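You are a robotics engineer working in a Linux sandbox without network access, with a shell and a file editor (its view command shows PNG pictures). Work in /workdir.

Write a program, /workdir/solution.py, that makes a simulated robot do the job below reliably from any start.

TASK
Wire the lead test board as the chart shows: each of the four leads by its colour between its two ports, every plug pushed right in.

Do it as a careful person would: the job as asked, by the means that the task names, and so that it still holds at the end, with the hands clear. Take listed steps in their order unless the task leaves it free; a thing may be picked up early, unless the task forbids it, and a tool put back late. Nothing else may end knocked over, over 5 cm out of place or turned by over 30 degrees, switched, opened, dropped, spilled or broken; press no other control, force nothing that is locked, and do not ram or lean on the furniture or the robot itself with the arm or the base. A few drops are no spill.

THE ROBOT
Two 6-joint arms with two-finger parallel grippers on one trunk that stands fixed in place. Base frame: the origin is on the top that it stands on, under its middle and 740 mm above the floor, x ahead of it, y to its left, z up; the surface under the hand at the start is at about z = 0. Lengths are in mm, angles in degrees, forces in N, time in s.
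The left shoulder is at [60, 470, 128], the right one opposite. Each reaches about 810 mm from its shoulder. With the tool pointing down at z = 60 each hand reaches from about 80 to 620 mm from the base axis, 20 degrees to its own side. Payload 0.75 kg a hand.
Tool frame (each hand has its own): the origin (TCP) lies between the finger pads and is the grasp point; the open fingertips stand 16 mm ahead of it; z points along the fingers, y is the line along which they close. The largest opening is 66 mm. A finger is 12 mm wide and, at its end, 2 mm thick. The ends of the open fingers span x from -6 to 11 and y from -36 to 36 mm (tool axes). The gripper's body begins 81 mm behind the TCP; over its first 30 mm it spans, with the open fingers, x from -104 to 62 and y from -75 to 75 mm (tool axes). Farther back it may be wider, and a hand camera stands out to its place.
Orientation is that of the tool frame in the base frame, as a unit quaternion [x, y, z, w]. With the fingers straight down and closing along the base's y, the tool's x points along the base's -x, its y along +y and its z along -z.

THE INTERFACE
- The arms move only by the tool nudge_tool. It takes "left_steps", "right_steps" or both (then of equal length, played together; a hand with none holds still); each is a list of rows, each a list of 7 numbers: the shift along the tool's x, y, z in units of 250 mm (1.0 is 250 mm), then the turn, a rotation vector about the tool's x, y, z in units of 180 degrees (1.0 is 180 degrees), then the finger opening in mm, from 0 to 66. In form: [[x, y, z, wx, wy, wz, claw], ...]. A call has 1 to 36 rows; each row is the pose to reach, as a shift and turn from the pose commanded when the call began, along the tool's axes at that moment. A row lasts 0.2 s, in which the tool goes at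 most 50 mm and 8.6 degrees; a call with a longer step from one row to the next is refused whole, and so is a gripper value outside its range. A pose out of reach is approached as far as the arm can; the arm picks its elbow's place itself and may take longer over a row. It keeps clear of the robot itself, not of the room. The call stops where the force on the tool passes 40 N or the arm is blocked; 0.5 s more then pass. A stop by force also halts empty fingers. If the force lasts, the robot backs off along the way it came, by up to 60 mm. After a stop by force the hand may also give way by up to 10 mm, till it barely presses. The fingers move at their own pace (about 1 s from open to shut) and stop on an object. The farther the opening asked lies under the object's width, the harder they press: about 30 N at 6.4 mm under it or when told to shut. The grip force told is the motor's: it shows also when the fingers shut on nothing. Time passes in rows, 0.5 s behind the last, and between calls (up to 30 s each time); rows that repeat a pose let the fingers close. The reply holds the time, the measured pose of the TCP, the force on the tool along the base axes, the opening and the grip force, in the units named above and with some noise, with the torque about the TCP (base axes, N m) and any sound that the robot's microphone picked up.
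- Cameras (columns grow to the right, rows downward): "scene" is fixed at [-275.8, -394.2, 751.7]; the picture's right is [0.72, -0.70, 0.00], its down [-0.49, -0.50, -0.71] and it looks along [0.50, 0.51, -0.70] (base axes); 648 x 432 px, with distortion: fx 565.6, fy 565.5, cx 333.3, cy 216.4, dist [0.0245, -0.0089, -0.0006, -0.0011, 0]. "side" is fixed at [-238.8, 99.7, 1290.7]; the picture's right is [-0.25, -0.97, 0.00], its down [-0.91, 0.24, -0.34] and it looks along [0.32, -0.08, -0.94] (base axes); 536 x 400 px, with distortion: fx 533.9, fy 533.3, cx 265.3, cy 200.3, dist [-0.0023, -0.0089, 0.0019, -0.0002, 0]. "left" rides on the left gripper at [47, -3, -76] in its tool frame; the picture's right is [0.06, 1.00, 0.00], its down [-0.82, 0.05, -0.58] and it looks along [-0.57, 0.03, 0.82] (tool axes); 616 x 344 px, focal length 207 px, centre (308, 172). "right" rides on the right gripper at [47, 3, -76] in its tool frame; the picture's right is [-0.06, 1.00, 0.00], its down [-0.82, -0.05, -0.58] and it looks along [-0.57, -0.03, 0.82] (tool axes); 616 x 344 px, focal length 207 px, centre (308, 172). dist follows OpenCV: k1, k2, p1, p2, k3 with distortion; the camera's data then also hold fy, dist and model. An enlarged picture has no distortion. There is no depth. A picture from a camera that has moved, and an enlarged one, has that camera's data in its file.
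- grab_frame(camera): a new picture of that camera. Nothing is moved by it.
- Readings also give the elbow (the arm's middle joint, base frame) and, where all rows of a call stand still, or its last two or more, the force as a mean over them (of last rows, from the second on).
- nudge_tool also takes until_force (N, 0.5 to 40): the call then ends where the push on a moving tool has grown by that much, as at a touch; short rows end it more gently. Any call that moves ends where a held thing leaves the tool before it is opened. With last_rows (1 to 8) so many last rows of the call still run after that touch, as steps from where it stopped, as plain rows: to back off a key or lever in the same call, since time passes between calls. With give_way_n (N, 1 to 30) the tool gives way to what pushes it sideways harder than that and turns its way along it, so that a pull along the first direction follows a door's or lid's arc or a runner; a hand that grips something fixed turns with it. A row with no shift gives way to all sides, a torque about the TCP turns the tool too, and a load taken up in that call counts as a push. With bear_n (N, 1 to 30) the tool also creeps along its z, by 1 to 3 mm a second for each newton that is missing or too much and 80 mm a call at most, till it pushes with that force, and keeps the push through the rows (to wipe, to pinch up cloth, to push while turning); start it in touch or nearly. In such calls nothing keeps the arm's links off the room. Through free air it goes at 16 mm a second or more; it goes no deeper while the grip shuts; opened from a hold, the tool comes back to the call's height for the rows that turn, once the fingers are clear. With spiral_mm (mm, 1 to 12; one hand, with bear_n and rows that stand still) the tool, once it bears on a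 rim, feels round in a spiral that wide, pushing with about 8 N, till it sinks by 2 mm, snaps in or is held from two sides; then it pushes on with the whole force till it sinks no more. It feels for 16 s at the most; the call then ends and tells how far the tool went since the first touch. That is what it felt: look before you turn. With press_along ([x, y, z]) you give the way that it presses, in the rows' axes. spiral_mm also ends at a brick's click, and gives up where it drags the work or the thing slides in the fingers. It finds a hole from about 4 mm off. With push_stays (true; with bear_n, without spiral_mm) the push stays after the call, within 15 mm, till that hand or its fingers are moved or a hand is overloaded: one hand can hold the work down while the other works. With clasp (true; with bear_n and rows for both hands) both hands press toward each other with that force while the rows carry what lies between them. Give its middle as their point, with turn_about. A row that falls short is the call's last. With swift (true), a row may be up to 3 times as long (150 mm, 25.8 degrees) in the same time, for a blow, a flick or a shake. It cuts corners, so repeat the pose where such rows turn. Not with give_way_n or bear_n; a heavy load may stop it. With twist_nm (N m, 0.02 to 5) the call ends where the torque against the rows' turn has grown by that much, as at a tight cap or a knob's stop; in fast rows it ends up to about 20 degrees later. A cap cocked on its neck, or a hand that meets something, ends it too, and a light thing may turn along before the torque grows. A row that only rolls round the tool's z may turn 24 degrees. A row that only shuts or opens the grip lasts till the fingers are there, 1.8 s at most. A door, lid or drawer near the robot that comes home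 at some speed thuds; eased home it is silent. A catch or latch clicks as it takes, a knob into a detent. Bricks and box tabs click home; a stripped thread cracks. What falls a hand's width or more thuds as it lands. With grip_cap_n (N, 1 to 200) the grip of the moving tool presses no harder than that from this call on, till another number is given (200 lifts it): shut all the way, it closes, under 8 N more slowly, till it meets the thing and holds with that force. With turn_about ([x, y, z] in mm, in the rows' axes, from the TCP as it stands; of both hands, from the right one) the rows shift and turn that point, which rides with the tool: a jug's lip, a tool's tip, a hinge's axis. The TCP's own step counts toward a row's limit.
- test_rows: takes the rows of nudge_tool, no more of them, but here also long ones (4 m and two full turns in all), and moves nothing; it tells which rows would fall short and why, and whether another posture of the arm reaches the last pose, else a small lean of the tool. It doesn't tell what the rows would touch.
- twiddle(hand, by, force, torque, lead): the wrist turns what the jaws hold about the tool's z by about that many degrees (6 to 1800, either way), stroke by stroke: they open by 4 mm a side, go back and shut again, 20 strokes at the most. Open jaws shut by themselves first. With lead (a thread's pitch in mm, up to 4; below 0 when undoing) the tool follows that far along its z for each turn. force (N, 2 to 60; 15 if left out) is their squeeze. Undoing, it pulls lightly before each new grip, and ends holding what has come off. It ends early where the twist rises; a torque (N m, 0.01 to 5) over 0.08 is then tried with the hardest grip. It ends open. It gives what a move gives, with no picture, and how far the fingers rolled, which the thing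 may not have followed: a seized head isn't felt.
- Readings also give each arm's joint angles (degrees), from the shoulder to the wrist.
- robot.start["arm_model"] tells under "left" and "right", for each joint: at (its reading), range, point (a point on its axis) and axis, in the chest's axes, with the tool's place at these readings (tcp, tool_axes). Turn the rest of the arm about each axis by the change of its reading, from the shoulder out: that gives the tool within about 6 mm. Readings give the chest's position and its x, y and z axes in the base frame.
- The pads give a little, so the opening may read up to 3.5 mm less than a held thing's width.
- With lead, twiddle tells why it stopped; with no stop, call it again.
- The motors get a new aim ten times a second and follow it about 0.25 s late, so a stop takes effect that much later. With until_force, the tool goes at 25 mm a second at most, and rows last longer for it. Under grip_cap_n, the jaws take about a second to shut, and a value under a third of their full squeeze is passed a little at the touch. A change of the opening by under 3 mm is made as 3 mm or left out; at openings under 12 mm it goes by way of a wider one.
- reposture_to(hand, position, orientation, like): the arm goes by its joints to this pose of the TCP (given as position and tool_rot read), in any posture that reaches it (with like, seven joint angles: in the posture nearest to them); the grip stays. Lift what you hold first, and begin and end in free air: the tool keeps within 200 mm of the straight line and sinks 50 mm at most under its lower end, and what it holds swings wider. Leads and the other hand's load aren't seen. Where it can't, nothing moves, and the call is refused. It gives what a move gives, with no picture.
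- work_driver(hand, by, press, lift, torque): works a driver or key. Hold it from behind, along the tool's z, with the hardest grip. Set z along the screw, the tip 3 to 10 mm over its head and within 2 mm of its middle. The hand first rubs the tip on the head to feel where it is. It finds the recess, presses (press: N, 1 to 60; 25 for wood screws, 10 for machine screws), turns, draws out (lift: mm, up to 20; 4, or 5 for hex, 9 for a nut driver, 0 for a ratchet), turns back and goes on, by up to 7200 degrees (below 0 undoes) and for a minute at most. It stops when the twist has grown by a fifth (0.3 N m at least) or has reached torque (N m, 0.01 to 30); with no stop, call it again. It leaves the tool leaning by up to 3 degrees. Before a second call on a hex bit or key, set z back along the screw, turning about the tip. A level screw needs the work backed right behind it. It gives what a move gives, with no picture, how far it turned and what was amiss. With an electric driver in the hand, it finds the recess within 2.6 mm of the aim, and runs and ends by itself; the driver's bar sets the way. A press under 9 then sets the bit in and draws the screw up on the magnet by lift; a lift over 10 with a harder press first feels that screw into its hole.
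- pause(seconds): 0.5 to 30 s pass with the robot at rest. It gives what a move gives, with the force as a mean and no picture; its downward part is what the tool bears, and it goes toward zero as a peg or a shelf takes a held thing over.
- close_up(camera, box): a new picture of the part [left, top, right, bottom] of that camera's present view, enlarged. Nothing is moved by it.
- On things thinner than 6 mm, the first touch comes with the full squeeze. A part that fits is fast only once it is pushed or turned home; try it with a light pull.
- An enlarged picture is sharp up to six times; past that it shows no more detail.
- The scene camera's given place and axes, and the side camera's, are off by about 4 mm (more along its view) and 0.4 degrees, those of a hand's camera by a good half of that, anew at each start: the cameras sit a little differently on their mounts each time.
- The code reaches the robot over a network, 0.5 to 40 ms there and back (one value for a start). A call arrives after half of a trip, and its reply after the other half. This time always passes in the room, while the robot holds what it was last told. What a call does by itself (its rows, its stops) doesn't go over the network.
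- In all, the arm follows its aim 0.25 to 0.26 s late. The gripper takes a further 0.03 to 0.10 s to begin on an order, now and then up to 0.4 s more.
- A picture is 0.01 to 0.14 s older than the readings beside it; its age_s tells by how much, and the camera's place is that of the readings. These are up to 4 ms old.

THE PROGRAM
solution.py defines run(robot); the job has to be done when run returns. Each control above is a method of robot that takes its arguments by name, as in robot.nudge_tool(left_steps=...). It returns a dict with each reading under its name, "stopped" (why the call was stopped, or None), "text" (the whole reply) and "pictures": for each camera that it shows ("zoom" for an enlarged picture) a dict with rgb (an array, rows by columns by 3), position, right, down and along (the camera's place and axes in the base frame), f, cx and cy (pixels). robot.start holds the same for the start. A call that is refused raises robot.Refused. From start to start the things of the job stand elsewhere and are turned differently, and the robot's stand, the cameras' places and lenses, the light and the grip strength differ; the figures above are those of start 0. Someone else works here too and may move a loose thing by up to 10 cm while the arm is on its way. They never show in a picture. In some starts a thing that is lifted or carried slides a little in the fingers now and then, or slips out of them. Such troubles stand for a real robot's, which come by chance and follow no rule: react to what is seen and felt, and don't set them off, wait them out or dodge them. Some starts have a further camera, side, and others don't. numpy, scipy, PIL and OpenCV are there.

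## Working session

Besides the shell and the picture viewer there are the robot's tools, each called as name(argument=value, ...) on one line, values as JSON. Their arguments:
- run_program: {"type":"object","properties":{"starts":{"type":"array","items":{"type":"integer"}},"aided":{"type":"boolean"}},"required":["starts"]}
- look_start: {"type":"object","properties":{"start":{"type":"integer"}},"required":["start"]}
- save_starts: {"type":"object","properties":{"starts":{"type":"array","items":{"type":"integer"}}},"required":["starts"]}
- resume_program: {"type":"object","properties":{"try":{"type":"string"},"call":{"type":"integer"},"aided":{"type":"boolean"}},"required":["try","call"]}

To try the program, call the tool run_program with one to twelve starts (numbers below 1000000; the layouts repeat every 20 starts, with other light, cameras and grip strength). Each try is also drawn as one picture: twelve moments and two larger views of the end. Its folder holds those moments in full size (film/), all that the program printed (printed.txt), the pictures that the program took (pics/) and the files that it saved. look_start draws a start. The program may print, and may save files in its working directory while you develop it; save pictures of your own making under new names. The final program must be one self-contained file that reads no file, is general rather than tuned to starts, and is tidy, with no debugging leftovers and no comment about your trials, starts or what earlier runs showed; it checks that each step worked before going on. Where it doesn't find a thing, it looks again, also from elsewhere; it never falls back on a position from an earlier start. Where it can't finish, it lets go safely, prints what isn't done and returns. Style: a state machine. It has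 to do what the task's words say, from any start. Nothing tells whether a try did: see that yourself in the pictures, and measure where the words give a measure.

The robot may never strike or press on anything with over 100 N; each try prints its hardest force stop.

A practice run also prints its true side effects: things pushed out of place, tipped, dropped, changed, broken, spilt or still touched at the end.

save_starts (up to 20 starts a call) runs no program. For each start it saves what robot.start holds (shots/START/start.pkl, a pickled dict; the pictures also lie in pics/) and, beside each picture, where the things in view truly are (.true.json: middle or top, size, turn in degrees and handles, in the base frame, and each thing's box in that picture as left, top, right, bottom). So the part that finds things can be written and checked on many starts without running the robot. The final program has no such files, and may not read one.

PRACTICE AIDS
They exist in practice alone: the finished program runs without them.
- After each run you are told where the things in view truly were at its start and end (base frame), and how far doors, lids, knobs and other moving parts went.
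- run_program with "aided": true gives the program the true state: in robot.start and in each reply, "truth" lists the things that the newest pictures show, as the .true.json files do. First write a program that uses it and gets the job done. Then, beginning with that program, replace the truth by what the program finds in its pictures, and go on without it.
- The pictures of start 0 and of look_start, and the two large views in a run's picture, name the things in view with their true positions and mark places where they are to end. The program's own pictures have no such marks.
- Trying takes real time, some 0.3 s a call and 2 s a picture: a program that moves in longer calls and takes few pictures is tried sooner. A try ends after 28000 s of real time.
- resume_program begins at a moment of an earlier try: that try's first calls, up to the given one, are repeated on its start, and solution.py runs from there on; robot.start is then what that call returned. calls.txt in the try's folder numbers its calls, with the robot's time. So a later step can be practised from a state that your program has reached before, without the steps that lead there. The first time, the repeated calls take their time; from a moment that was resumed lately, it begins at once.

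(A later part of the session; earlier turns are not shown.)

View /workdir/v/a.png

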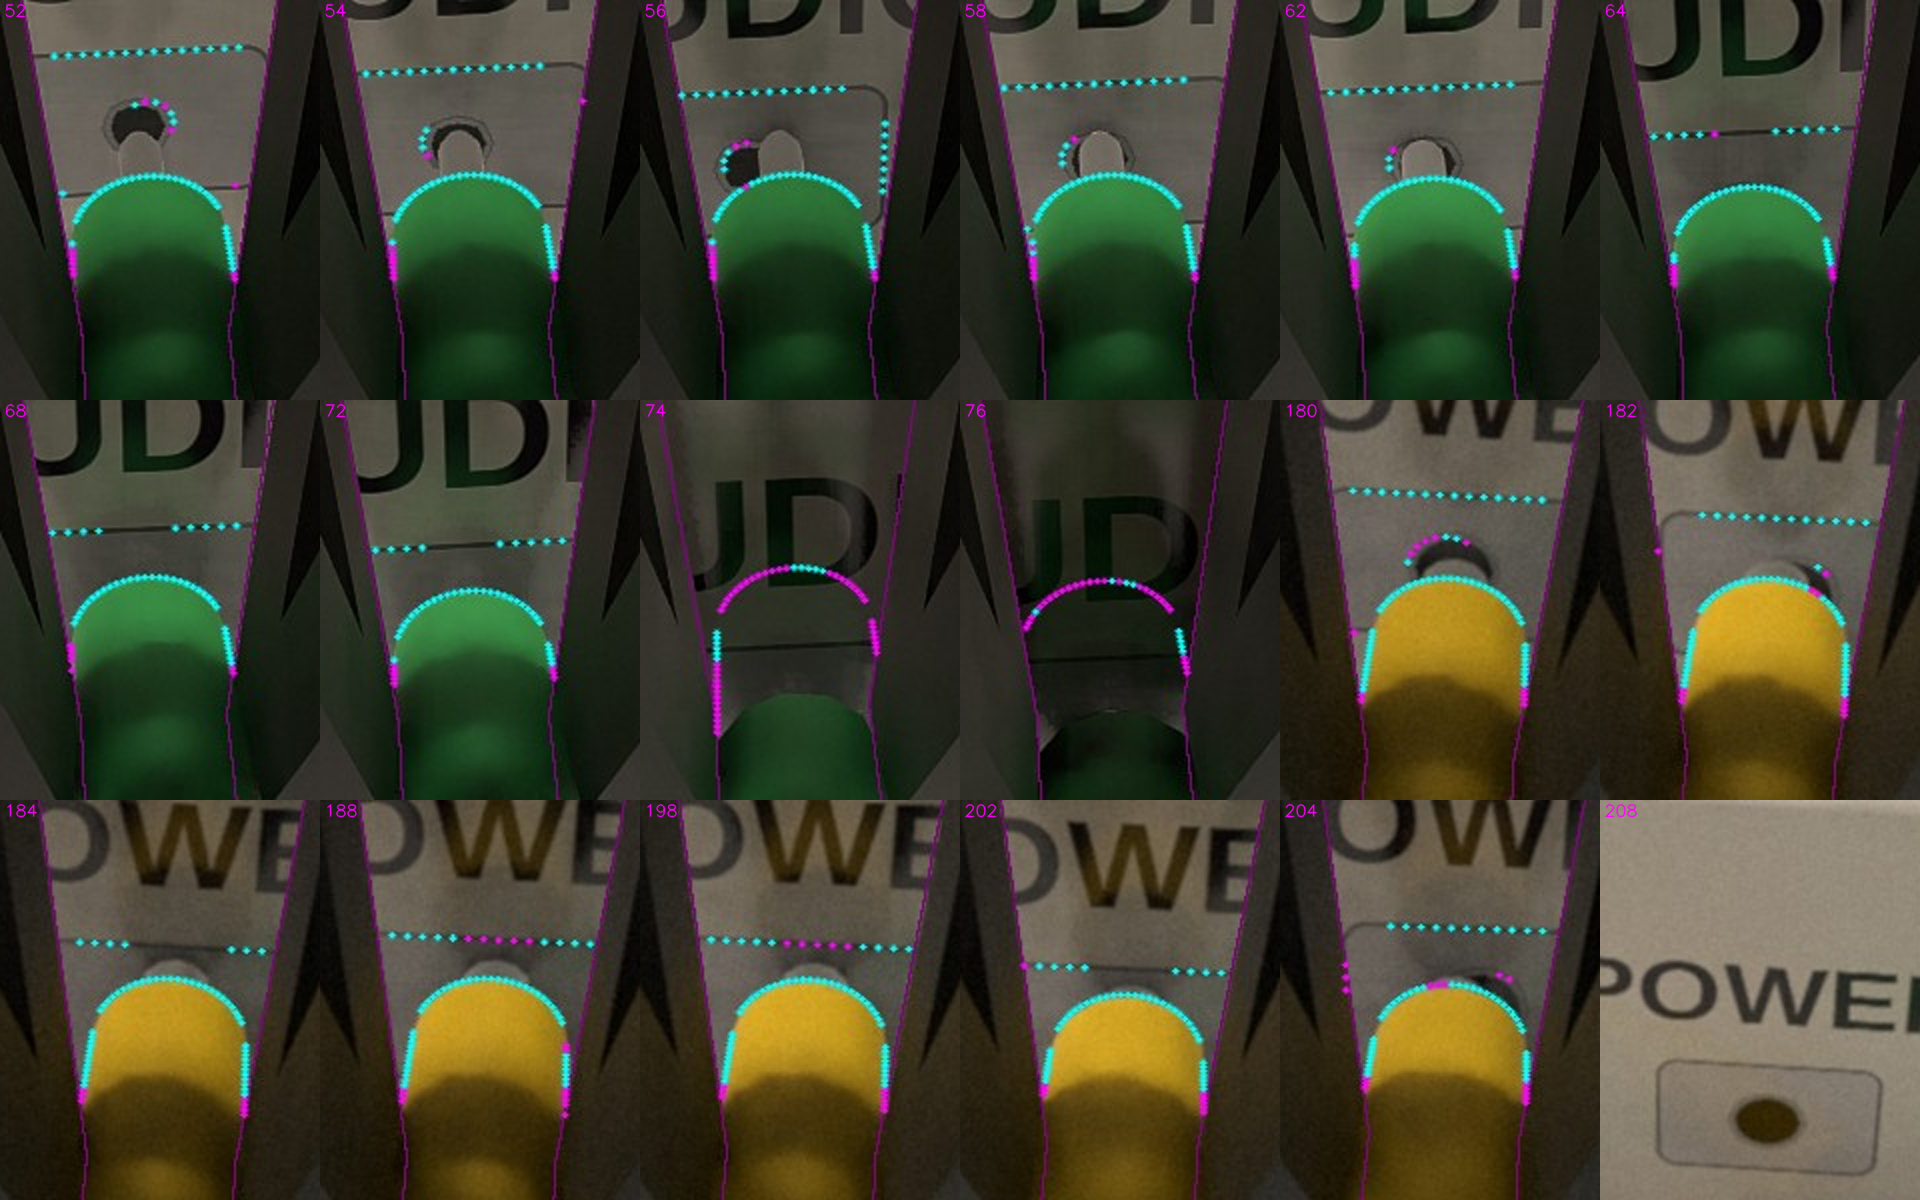

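```bash
cd /workdir/dev; ls -la; cat build.sh; cat p_head.py p_geom.py p_fit.py
```

```text
total 1948312
drwxr-xr-x 2 agent agent      4096 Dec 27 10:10 .
drwxr-xr-x 9 agent agent      4096 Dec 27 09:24 ..
-rw-r--r-- 1 agent agent  94943780 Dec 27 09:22 PL.pkl
-rw-r--r-- 1 agent agent 949843742 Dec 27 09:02 V.pkl
-rw-r--r-- 1 agent agent 949845005 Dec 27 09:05 V2.pkl
-rw-r--r-- 1 agent agent    179110 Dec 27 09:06 V3.pkl
-rw-r--r-- 1 agent agent       585 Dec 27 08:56 a2.py
-rw-r--r-- 1 agent agent       438 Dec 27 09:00 a3.py
-rw-r--r-- 1 agent agent      1211 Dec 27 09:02 ba1.py
-rw-r--r-- 1 agent agent      1893 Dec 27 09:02 ba2.py
-rw-r--r-- 1 agent agent       681 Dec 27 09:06 ba3.py
-rw-r--r-- 1 agent agent      3491 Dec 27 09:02 ba_model.py
-rwxr-xr-x 1 agent agent       367 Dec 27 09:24 build.sh
-rw-r--r-- 1 agent agent      2326 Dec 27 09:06 cal1.py
-rw-r--r-- 1 agent agent      2254 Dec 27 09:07 cal2.py
-rw-r--r-- 1 agent agent      1804 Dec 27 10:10 dbg.py
-rw-r--r-- 1 agent agent      1040 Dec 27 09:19 dl.py
-rw-r--r-- 1 agent agent      1281 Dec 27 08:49 e1.py
-rw-r--r-- 1 agent agent      1313 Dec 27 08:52 e2.py
-rw-r--r-- 1 agent agent      1367 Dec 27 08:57 e3.py
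-rw-r--r-- 1 agent agent      1660 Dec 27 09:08 e4.py
-rw-r--r-- 1 agent agent       743 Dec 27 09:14 e5.py
-rw-r--r-- 1 agent agent      3383 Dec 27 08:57 explib.py
-rw-r--r-- 1 agent agent      2261 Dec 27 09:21 fing1.py
-rw-r--r-- 1 agent agent       652 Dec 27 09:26 g1.py
-rw-r--r-- 1 agent agent      1222 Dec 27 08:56 kin.py
-rw-r--r-- 1 agent agent      1172 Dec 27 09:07 lag1.py
-rw-r--r-- 1 agent agent       837 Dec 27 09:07 lag2.py
-rw-r--r-- 1 agent agent      2130 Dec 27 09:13 lag3.py
-rw-r--r-- 1 agent agent      1062 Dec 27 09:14 lag4.py
-rw-r--r-- 1 agent agent      1655 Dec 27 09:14 lag5.py
-rw-r--r-- 1 agent agent       337 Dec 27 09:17 lag6.py
-rw-r--r-- 1 agent agent       892 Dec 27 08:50 mont.py
-rw-r--r-- 1 agent agent     16221 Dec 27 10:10 p_arm.py
-rw-r--r-- 1 agent agent      4559 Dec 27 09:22 p_board.py
-rw-r--r-- 1 agent agent     11925 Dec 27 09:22 p_fit.py
-rw-r--r-- 1 agent agent      1812 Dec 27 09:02 p_geom.py
-rw-r--r-- 1 agent agent       259 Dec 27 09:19 p_head.py
-rw-r--r-- 1 agent agent      3507 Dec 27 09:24 p_plug.py
-rw-r--r-- 1 agent agent      1354 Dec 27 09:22 plug1.py
-rw-r--r-- 1 agent agent       807 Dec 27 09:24 plug2.py
-rw-r--r-- 1 agent agent      1477 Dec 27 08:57 rect0.py
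-rw-r--r-- 1 agent agent      1053 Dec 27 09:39 st1.py
-rw-r--r-- 1 agent agent      1361 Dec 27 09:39 st2.py
-rw-r--r-- 1 agent agent       637 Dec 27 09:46 st3.py
-rw-r--r-- 1 agent agent      1472 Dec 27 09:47 st4.py
-rw-r--r-- 1 agent agent       556 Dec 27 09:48 st5.py
-rw-r--r-- 1 agent agent       696 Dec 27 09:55 st6.py
-rw-r--r-- 1 agent agent       414 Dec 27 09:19 t_board.py
-rw-r--r-- 1 agent agent      1129 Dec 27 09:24 x1.py
-rw-r--r-- 1 agent agent      1761 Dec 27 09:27 x2.py
-rw-r--r-- 1 agent agent      2362 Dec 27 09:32 x3.py
-rw-r--r-- 1 agent agent      2064 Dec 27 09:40 x4.py
-rw-r--r-- 1 agent agent       960 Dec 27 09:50 x5.py
-rw-r--r-- 1 agent agent      2205 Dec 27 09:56 x6.py
-rw-r--r-- 1 agent agent      2465 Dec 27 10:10 x7.py
-rw-r--r-- 1 agent agent      6545 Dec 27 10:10 xl.py
#!/bin/bash
# build.sh [experiment.py]
cd /workdir/dev
fs=""; for f in p_head p_geom p_fit p_board p_plug p_arm p_see p_chart p_task; do [ -f $f.py ] && fs="$fs $f.py"; done
if [ -n "$1" ]; then cat $fs dbg.py "$@" > ../solution.py; else cat $fs | sed -e :a -e '/^\n*$/{$d;N;ba' -e '}' > ../solution.py; fi
python -m py_compile ../solution.py && wc -l ../solution.py
"""Wires the lead test board as its chart shows."""
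import math
from collections import namedtuple

import cv2
import numpy as np
from scipy.spatial.transform import Rotation

PIXEL_SHIFT = -0.5      # pixel centres lie at half numbers in the cameras' data


# ---------------------------------------------------------------- rigid motions

def rot(axis, angle):
    """Rotation matrix about coordinate axis 0, 1 or 2 (radians)."""
    c, s = math.cos(angle), math.sin(angle)
    return np.array([[[1, 0, 0], [0, c, -s], [0, s, c]],
                     [[c, 0, s], [0, 1, 0], [-s, 0, c]],
                     [[c, -s, 0], [s, c, 0], [0, 0, 1]]][axis], float)


def frame(position=(0, 0, 0), rotation=np.eye(3)):
    pose = np.eye(4)
    pose[:3, :3], pose[:3, 3] = rotation, position
    return pose


def inv(pose):
    return frame(-pose[:3, :3].T @ pose[:3, 3], pose[:3, :3].T)


def apply(pose, points):
    return np.asarray(points, float) @ pose[:3, :3].T + pose[:3, 3]


def small(step):
    """The motion for a 6-vector of shift and rotation vector."""
    return frame(step[:3], cv2.Rodrigues(np.array(step[3:], float))[0])


def step_of(pose):
    return np.r_[pose[:3, 3], Rotation.from_matrix(pose[:3, :3]).as_rotvec()]


def adjoint(pose):
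    """Carries a small step from a frame into the frame that `pose` is given in."""
    r, (x, y, z) = pose[:3, :3], pose[:3, 3]
    return np.block([[r, np.array([[0, -z, y], [z, 0, -x], [-y, x, 0]]) @ r], [np.zeros((3, 3)), r]])


def spread(shift, turn):
    """Square root of a covariance, from standard deviations in mm and degrees."""
    return np.diag(np.r_[np.broadcast_to(shift, 3), np.radians(np.broadcast_to(turn, 3))].astype(float))


def root(covariance):
    values, vectors = np.linalg.eigh(covariance)
    return vectors * np.sqrt(np.maximum(values, 0))


def unit(vectors):
    return vectors / np.maximum(np.linalg.norm(vectors, axis=-1, keepdims=True), 1e-9)


def heading(pose):
    return math.atan2(pose[1, 0], pose[0, 0])


def wrap(angle):
    return (angle + np.pi) % (2 * np.pi) - np.pi


# ---------------------------------------------------------------- pictures and outline fitting

STEP, BRIGHT, DARK, LINE = range(4)     # any colour step, brighter inside, darker inside, thin dark line


class Picture:
    """A camera picture with its lens; `hidden` marks the pixels that are not to be used."""

    def __init__(self, data):
        self.rgb = np.asarray(data["rgb"])
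        self.height, self.width = self.rgb.shape[:2]
        self.focal = np.array([data["f"], data.get("fy") or data["f"]], float)
        self.centre = np.array([data["cx"], data["cy"]], float) + PIXEL_SHIFT
        self.dist = data.get("dist")
        axes = np.column_stack([data["right"], data["down"], data["along"]])
        self.pose = frame(data["position"], Rotation.from_matrix(axes).as_matrix())
        self.hidden = np.zeros((self.height, self.width), np.uint8)
        self.smooth = cv2.GaussianBlur(self.rgb.astype(np.float32), (0, 0), 0.7)
        self.log = np.log(self.smooth + 25)

    def project(self, points):
        flat = points[..., :2] / np.maximum(points[..., 2:], 1e-3)
        if self.dist is not None:
            k1, k2, p1, p2 = self.dist[:4]
            x, y = np.clip(flat[..., 0], -1.2, 1.2), np.clip(flat[..., 1], -1.2, 1.2)
            rr = x * x + y * y
            flat = flat + np.stack([x * rr * (k1 + k2 * rr) + 2 * p1 * x * y + p2 * (rr + 2 * x * x),
                                    y * rr * (k1 + k2 * rr) + 2 * p2 * x * y + p1 * (rr + 2 * y * y)], -1)
        return flat * self.focal + self.centre

    def sample(self, image, pixels, outside=0):
        pixels = np.clip(pixels, -1e4, 1e4).astype(np.float32)
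        return cv2.remap(image, pixels[..., 0], pixels[..., 1], cv2.INTER_LINEAR,
                         borderMode=cv2.BORDER_CONSTANT, borderValue=outside)

    def shows(self, pixels):
        return self.sample(self.hidden, pixels, outside=255) == 0


class Outline:
    """Points on visible edges, with the way along the edge, the way outward, its kind and its slack in mm."""

    def __init__(self, parts):
        parts = [p for p in parts if len(p[0])] or [(np.zeros((0, 3)), [0, 0, 1], [0, 0, 1], STEP, 1)]
        self.point, self.along, self.out = (
            np.vstack([np.broadcast_to(p[i], p[0].shape) for p in parts]).astype(float) for i in range(3))
        self.kind, self.slack = (np.concatenate([np.full(len(p[0]), p[i]) for p in parts]) for i in (3, 4))

    def keep(self, mask):
        self.__dict__ = {name: value[mask] for name, value in self.__dict__.items()}
        return self

    def join(self, other):
        self.__dict__ = {name: np.concatenate([value, other.__dict__[name]]) for name, value in self.__dict__.items()}
        return self


def line_points(start, end, count):
    share = (np.arange(count)[:, None] + 0.5) / count
    return np.asarray(start, float) * (1 - share) + np.asarray(end, float) * share


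def box_outline(low, high, radius, eye, gap, kind, slack, creases=False):
    """The silhouette of a box with rounded edges as seen from `eye`."""
    low, high, axes = np.asarray(low) + radius, np.asarray(high) - radius, np.eye(3)
    parts = []
    for a, (b, c) in enumerate(((1, 2), (0, 2), (0, 1))):
        for side_b, side_c in ((-1, -1), (-1, 1), (1, -1), (1, 1)):
            start = low.copy()
            start[b], start[c] = (high if side_b > 0 else low)[b], (high if side_c > 0 else low)[c]
            toward = (eye - start) * (1 - axes[a])
            facing = int(side_b * toward[b] > radius) + int(side_c * toward[c] > radius)
            corner = unit(side_b * axes[b] + side_c * axes[c])
            length = high[a] - low[a]
            points = line_points(start, start + length * axes[a], max(2, round(length / gap)))
            if facing == 1:
                out = unit(np.cross(axes[a], toward))
                out *= np.sign(out @ corner)
                parts.append((points + radius * out, axes[a], out, kind, slack))
            elif facing == 2 and creases:
                parts.append((points + radius * corner, axes[a], np.cross(axes[a], toward), STEP, 3 * slack))
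    return parts


def sight_meets_box(points, eye, low, high, upto=np.inf):
    """Whether the sight line through each point meets the box; with upto=1, before it gets to the point."""
    ray = points - eye
    ray = np.where(np.abs(ray) < 1e-9, 1e-9, ray)
    first, second = (np.asarray(low) - eye) / ray, (np.asarray(high) - eye) / ray
    enter, leave = np.minimum(first, second).max(1), np.maximum(first, second).min(1)
    return (enter < leave) & (enter < upto) & (leave > 0)


class Profiles:
    """Edge strength across each outline point, and how a step of the pose shifts the point (in pixels)."""

    def __init__(self, picture, pose, outline, basis, sigmas, tint):
        seen = apply(pose, outline.point)
        pixel = picture.project(seen)
        usable = (seen[:, 2] > 15) & (picture.shows(pixel[None])[0] if len(seen) else False)
        self.count = int(np.sum(usable))
        if not self.count:
            return
        self.outline, seen, pixel = outline.keep(usable), seen[usable], pixel[usable]
        along = unit(picture.project(seen + 0.1 * outline.along @ pose[:3, :3].T) - pixel)
        out = picture.project(seen + 0.1 * unit(outline.out) @ pose[:3, :3].T) - pixel
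        normal = along[:, ::-1] * [1, -1]
        normal *= np.where((normal * out).sum(1, keepdims=True) < 0, -1, 1)
        scale = picture.focal[0] / seen[:, 2:]
        push = scale * np.c_[normal, -(normal * seen[:, :2]).sum(1) / seen[:, 2]]
        self.pixel, self.normal, self.jacobian = pixel, normal, np.c_[push, np.cross(seen, push)]
        self.sigma = np.hypot(0.35, outline.slack * scale[:, 0])
        doubt = np.linalg.norm(self.jacobian @ basis, axis=1)
        self.reach = int(np.clip(sigmas * np.percentile(doubt, 80) + 4, 5, 160))
        grid = pixel[:, None] + np.arange(-self.reach, self.reach + 1)[:, None] * normal[:, None]
        image = picture.log if tint is None else tint
        values = sum(picture.sample(image, grid + k * along[:, None]) for k in (-1.2, 0, 1.2)) / 3
        self.strength = self.edge_strength(values, outline.kind[:, None], scale)
        clear = picture.shows(grid).astype(np.uint8)
        self.strength *= cv2.erode(clear, np.ones((1, 7), np.uint8), borderValue=0)

    @staticmethod
    def edge_strength(values, kind, scale):
        fall = np.roll(values, 1, 1) - np.roll(values, -1, 1)
        if values.ndim == 2:
            return np.maximum(fall, 0).astype(np.float32)
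        grey, width = values.mean(2), int(np.clip(0.5 * np.median(scale), 2, 4))
        line = np.minimum(np.roll(grey, width, 1), np.roll(grey, -width, 1)) - grey
        strength = np.select([kind == STEP, kind == BRIGHT, kind == DARK],
                             [np.sqrt((fall ** 2).mean(2) + 3 * fall.var(2)), fall.mean(2), -fall.mean(2)], 1.5 * line)
        return np.maximum(strength, 0).astype(np.float32)

    def evidence(self, shifts, blur):
        """Summed edge evidence for each column of pixel shifts."""
        level = self.strength ** 2 / (self.strength ** 2 + 0.09 ** 2)
        level = cv2.dilate(level, np.ones((1, 2 * int(blur) + 1), np.uint8))
        level = cv2.GaussianBlur(level, (2 * int(2 * blur) + 3, 1), blur)
        level -= level.mean(1, keepdims=True) * 0.7
        level[:, [0, -1]] = 0
        index = np.clip(np.rint(shifts).astype(int) + self.reach, 0, 2 * self.reach)
        return np.take_along_axis(level, index, 1).sum(0)

    def peaks(self, expected, slack):
        """The likeliest edge near each expected shift: its place and its strength."""
        s, rows = self.strength, np.arange(self.count)
        before, after = np.roll(s, 1, 1), np.roll(s, -1, 1)
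        distance = np.arange(-self.reach, self.reach + 1) - expected[:, None]
        merit = s * ((s >= before) & (s > after)) * np.exp(-0.5 * (distance / (slack + self.sigma[:, None])) ** 2)
        best = merit.argmax(1)
        left, top, right = before[rows, best], s[rows, best], after[rows, best]
        place = best - self.reach + 0.5 * (left - right) / np.minimum(left - 2 * top + right, -1e-6)
        return place, np.where(merit[rows, best] > 0.004, top, 0)


class Fit:
    """Fits a model's outline to pictures taken from one place.

    `pose` (model in camera) is the guess, and the columns of `basis` are one standard deviation
    of its error as steps in the camera's frame. `model(eye, picture)` gives the outline.
    """

    def __init__(self, pictures, model, pose, basis, tints=None):
        self.pictures, self.model, self.guess, self.basis = pictures, model, pose, basis
        self.tints = tints or [None] * len(pictures)
        self.pose, self.state, self.doubt = pose, np.zeros(basis.shape[1]), np.eye(basis.shape[1])
        self.support, self.matched, self.information = 0.0, 0, np.zeros((6, 6))
        random = np.random.default_rng(0)
        for narrowing in (1.0, 0.35):
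            self.search(random, narrowing)
        for slack in (2.5, 1.2, 0.8):
            self.refine(slack)
        self.covariance = basis @ self.doubt @ basis.T
        self.surprise = float(np.linalg.norm(self.state))

    def measure(self, basis):
        eye = inv(self.pose)[:3, 3]
        found = (Profiles(picture, self.pose, self.model(eye, picture), basis, 3, tint)
                 for picture, tint in zip(self.pictures, self.tints))
        return [profiles for profiles in found if profiles.count]

    def move_to(self, state):
        self.state, self.pose = state, small(self.basis @ state) @ self.guess

    def search(self, random, narrowing):
        """Annealed random search for the pose whose outline meets most edges."""
        sets = self.measure(self.basis * narrowing)
        if not sets:
            return
        gains = [s.jacobian @ self.basis for s in sets]
        size = len(self.state)
        cloud = 1.3 * narrowing * random.standard_normal((2500, size))
        cloud[0] = 0
        weight = 0.003 * sum(s.count for s in sets)
        for stage in range(6):
            shifts = [gain @ cloud.T for gain in gains]
            blurs = [max(0.8, 0.07 * 0.6 ** stage * s.reach) for s in sets]
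            score = sum(s.evidence(shift, blur) for s, shift, blur in zip(sets, shifts, blurs))
            best = cloud[np.argsort(weight * ((cloud + self.state) ** 2).sum(1) - score)[:40]]
            jitter = np.linalg.cholesky(0.3 * np.cov(best.T) + (0.1 * narrowing * 0.6 ** stage) ** 2 * np.eye(size))
            parents = best[(40 * random.random(900) ** 2).astype(int)]
            cloud = np.vstack([best, parents + random.standard_normal((900, size)) @ jitter.T])
        self.move_to(self.state + best[0])

    def refine(self, slack):
        """Robust least squares on the nearest edges."""
        self.sets = self.measure(self.basis * 0.02)
        if not self.sets:
            self.support, self.matched = 0.0, 0
            return
        jacobian, sigma = np.vstack([s.jacobian for s in self.sets]), np.concatenate([s.sigma for s in self.sets])
        gain, change = jacobian @ self.basis, np.zeros(len(self.state))
        for _ in range(5):
            place, strength = np.hstack([s.peaks(s.jacobian @ self.basis @ change, slack) for s in self.sets])
            miss = (place - gain @ change) / (sigma + 0.4 * slack)
            trust = strength ** 2 / (strength ** 2 + 0.05 ** 2) / (1 + 0.5 * miss ** 2) ** 2
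            weight = 0.25 * trust / sigma ** 2
            self.doubt = np.linalg.inv((gain.T * weight) @ gain + np.eye(len(change)))
            change = self.doubt @ (gain.T @ (weight * place) - self.state)
        self.information, self.good = (jacobian.T * weight) @ jacobian, trust > 0.25
        self.residual, self.weight = place - gain @ change, weight
        self.matched, self.support = int(self.good.sum()), float(self.good.mean())
        self.move_to(self.state + change)
```

```bash
cd /workdir/dev; cat p_board.py p_plug.py
```

```text
# ---------------------------------------------------------------- the test board
# Board frame: origin under the board's middle, x toward the devices, y to the left, z up.

BOARD_HALF, BOARD_TOP = (155.0, 370.0), 8.0
FACE_X, PORT_Z, PORT_PITCH = 70.0, 40.0, 54.0

Device = namedtuple("Device", "name y width top depth ports")
Port = namedtuple("Port", "name shape y")
DEVICES = (Device("METER", 245, 99, 93, 69, (("IN", "narrow"), ("OUT", "wide"))),
           Device("POWER PACK", 90, 138.6, 102.7, 74, (("OUT A", "wide"), ("OUT B", "wide"))),
           Device("PHONE DOCK", -80, 120, 77.6, 74, (("POWER", "barrel"), ("AUDIO", "jack"))),
           Device("SPEAKER", -245, 129, 138.2, 74, (("POWER", "narrow"), ("AUX", "jack"))))
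PORTS = [Port(f"{device.name} {name}", shape, device.y + side * PORT_PITCH / 2)
         for device in DEVICES for side, (name, shape) in zip((1, -1), device.ports)]
OPENINGS = {"wide": (13.1, 5.4), "narrow": (9.6, 3.6), "barrel": (6.2,), "jack": (4.3,)}
HOUSINGS = [(np.array([FACE_X, d.y - d.width / 2, BOARD_TOP]), np.array([FACE_X + d.depth, d.y + d.width / 2, d.top]))
            for d in DEVICES]
DOCK_REST = ((115, -120, 70), (140, -40, 118))


def panel_outline(y, z, size, corner, gap, kind, slack):
    """A rectangle (width, height) or a circle (diameter,) on the devices' front plane."""
    if len(size) == 1:
        count = max(4, round(math.pi * size[0] / gap))
        angle = (np.arange(count) + 0.5) * 2 * np.pi / count
        out = np.c_[0 * angle, np.cos(angle), np.sin(angle)]
        return [(np.array([FACE_X, y, z]) + out * size[0] / 2, np.cross([1, 0, 0], out), out, kind, slack)]
    parts = []
    for along, out, length, distance in (([0, 1, 0], [0, 0, 1], *size), ([0, 0, 1], [0, 1, 0], *size[::-1])):
        half = np.multiply(along, length / 2 - corner)
        for way in (np.array(out), -np.array(out)):
            middle = np.array([FACE_X, y, z]) + way * distance / 2
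            count = max(1, round((length - 2 * corner) / gap))
            parts.append((line_points(middle - half, middle + half, count), along, way, kind, slack))
    return parts


def board_outline(eye, picture):
    """The board's rim, the housings, and what is printed on their fronts."""
    parts = []
    for index, (device, (low, high)) in enumerate(zip(DEVICES, HOUSINGS)):
        pixel = np.linalg.norm(eye - [FACE_X, device.y, PORT_Z]) / picture.focal[0]
        parts += box_outline(low, high, 3.7, eye, max(3.0, 7 * pixel), STEP, 0.5)
        if eye[0] > FACE_X - 10:
            continue
        gap = max(0.9, 3.5 * pixel)
        for port in PORTS[2 * index:2 * index + 2]:
            if device.name != "PHONE DOCK":
                parts += panel_outline(port.y, PORT_Z, (22.7, 14.8), 3, 1.3 * gap, BRIGHT, 0.12)
            elif pixel < 0.45:
                parts += panel_outline(port.y, PORT_Z, (22.3, 14.0), 3, 1.3 * gap, LINE, 0.08)
            parts += panel_outline(port.y, PORT_Z, OPENINGS[port.shape], 0.7, gap, DARK, 0.08)
        if device.name == "METER":
            parts += panel_outline(device.y, 77.1, (72.5, 20.4), 3, 2.5 * gap, BRIGHT, 0.15)
        if device.name == "POWER PACK":
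            for lamp in range(4):
                parts += panel_outline(device.y + 16 * (lamp - 1.5), 83.5, (5.3,), 0, 2 * gap, BRIGHT, 0.15)
    x, y = BOARD_HALF
    for way in (1, -1):
        parts.append((line_points((way * x, -y, BOARD_TOP), (way * x, y, BOARD_TOP), 70), [0, 1, 0], [way, 0, 0], STEP, 0.6))
        parts.append((line_points((-x, way * y, BOARD_TOP), (x, way * y, BOARD_TOP), 30), [1, 0, 0], [0, way, 0], STEP, 0.6))
    outline = Outline(parts)
    hidden = sight_meets_box(outline.point, eye, *DOCK_REST, upto=1)
    for low, high in HOUSINGS:
        hidden |= sight_meets_box(outline.point, eye, low + 1.7, high - 1.7, upto=1)
    return outline.keep(~hidden)


def find_board(picture):
    """Searches the table in front of the robot; gives the board's pose in the base frame and the fit."""
    fits = []
    for x in range(230, 430, 60):
        for y in range(-180, 181, 60):
            pose = inv(picture.pose) @ frame((x, y, 0))
            fits.append(Fit([picture], board_outline, pose, adjoint(pose) @ spread((24, 24, 4), (0.3, 0.3, 3))))
    fits.sort(key=lambda fit: -fit.matched)
    fits = [Fit([picture], board_outline, fit.pose, adjoint(fit.pose) @ spread(6, (0.4, 0.4, 1.5))) for fit in fits[:4]]
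    best = max(fits, key=lambda fit: fit.matched)
    pose = picture.pose @ best.pose
    return frame((*pose[:2, 3], 0), rot(2, heading(pose))), best


# ---------------------------------------------------------------- plugs
# Plug frame: origin where the metal tip leaves the body, x along the tip, z up when it lies flat.

Shape = namedtuple("Shape", "width height body tip tip_width round")
SHAPES = {"wide": Shape(17.0, 10.0, 30.0, 9.0, 12.0, False),
          "narrow": Shape(14.0, 10.0, 26.0, 6.0, 8.4, False),
          "barrel": Shape(12.0, 12.0, 30.0, 10.0, 5.5, True),
          "jack": Shape(12.0, 12.0, 28.0, 14.0, 3.5, True)}
SLEEVE_LENGTH, SLEEVE_RADII, CORD_RADIUS, EDGE_RADIUS, ROUND_REAR = 10.0, (3.4, 2.4), 1.8, 1.6, 0.8
COLOURS = ("red", "yellow", "blue", "green")


def chroma(rgb, colour):
    """How far each pixel leans toward one lead colour, in grey levels."""
    r, g, b = (rgb[..., i].astype(np.float32) for i in range(3))
    return {"red": lambda: r - np.maximum(g, b) - np.maximum(g - b, b - g),
            "yellow": lambda: np.minimum(r, 1.25 * g) - b - np.maximum(g - r, 0),
            "blue": lambda: b - np.maximum(r, g) - 0.5 * np.maximum(r - g, 0),
            "green": lambda: g - np.maximum(r, b) - 0.5 * np.maximum(b - r - 30, 0)}[colour]()


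def tint(picture, colour):
    """About 1 on the lead's colour, lit or shaded, and 0 elsewhere."""
    return np.maximum(chroma(picture.smooth, colour), 0) * 2.5 / (picture.smooth.max(2) + 90)


def cone_outline(rear, front, radii, eye, gap, slack, rims=(False, False)):
    """The silhouette of a cone along x; `rims` asks for the arcs at its rear and front."""
    bearing, distance = math.atan2(eye[2], eye[1]), math.hypot(eye[1], eye[2])
    slope = (radii[1] - radii[0]) / (front - rear)
    graze = math.acos(np.clip((radii[0] + slope * (eye[0] - rear)) / distance, -1, 1))
    parts = []
    for angle in (bearing + graze, bearing - graze):
        out = np.array([0, math.cos(angle), math.sin(angle)])
        start, end = np.array([rear, 0, 0]) + radii[0] * out, np.array([front, 0, 0]) + radii[1] * out
        parts.append((line_points(start, end, max(2, round((front - rear) / gap))), end - start, out, STEP, slack))
    for wanted, x, radius, way in zip(rims, (rear, front), radii, (-1, 1)):
        if wanted:
            faces_eye = way * (eye[0] - x) > 0
            angle = bearing + faces_eye * np.pi + np.linspace(-1.15, 1.15, max(3, round(2.6 * radius / gap)))
            out = np.c_[0 * angle, np.cos(angle), np.sin(angle)]
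            parts.append((np.array([x, 0, 0]) + radius * out, np.cross([1, 0, 0], out), out + [3 * way, 0, 0], STEP, slack))
    return parts


def plug_outline(shape):
    """The model function for the coloured parts of a plug: its body and its sleeve."""
    low = np.array([-shape.body, -shape.width / 2, -shape.height / 2])
    high = np.array([0, shape.width / 2, shape.height / 2])

    def model(eye, picture):
        gap = max(0.6, 3.5 * np.linalg.norm(eye) / picture.focal[0])
        if shape.round:
            radius = shape.width / 2 - 0.1
            body = Outline(cone_outline(ROUND_REAR - shape.body, 0, (radius, radius), eye, gap, 0.1, (True, True)))
        else:
            body = Outline(box_outline(low, high, EDGE_RADIUS, eye, gap, STEP, 0.1))
        sleeve = Outline(cone_outline(-shape.body - SLEEVE_LENGTH, -shape.body, SLEEVE_RADII[::-1], eye, gap, 0.15))
        body.keep(~sight_meets_box(body.point, eye, (-shape.body - 40, -3.5, -3.5), (-shape.body, 3.5, 3.5)))
        sleeve.keep(~sight_meets_box(sleeve.point, eye, low - 0.5, high + 0.5))
        return body.join(sleeve)
    return model
```

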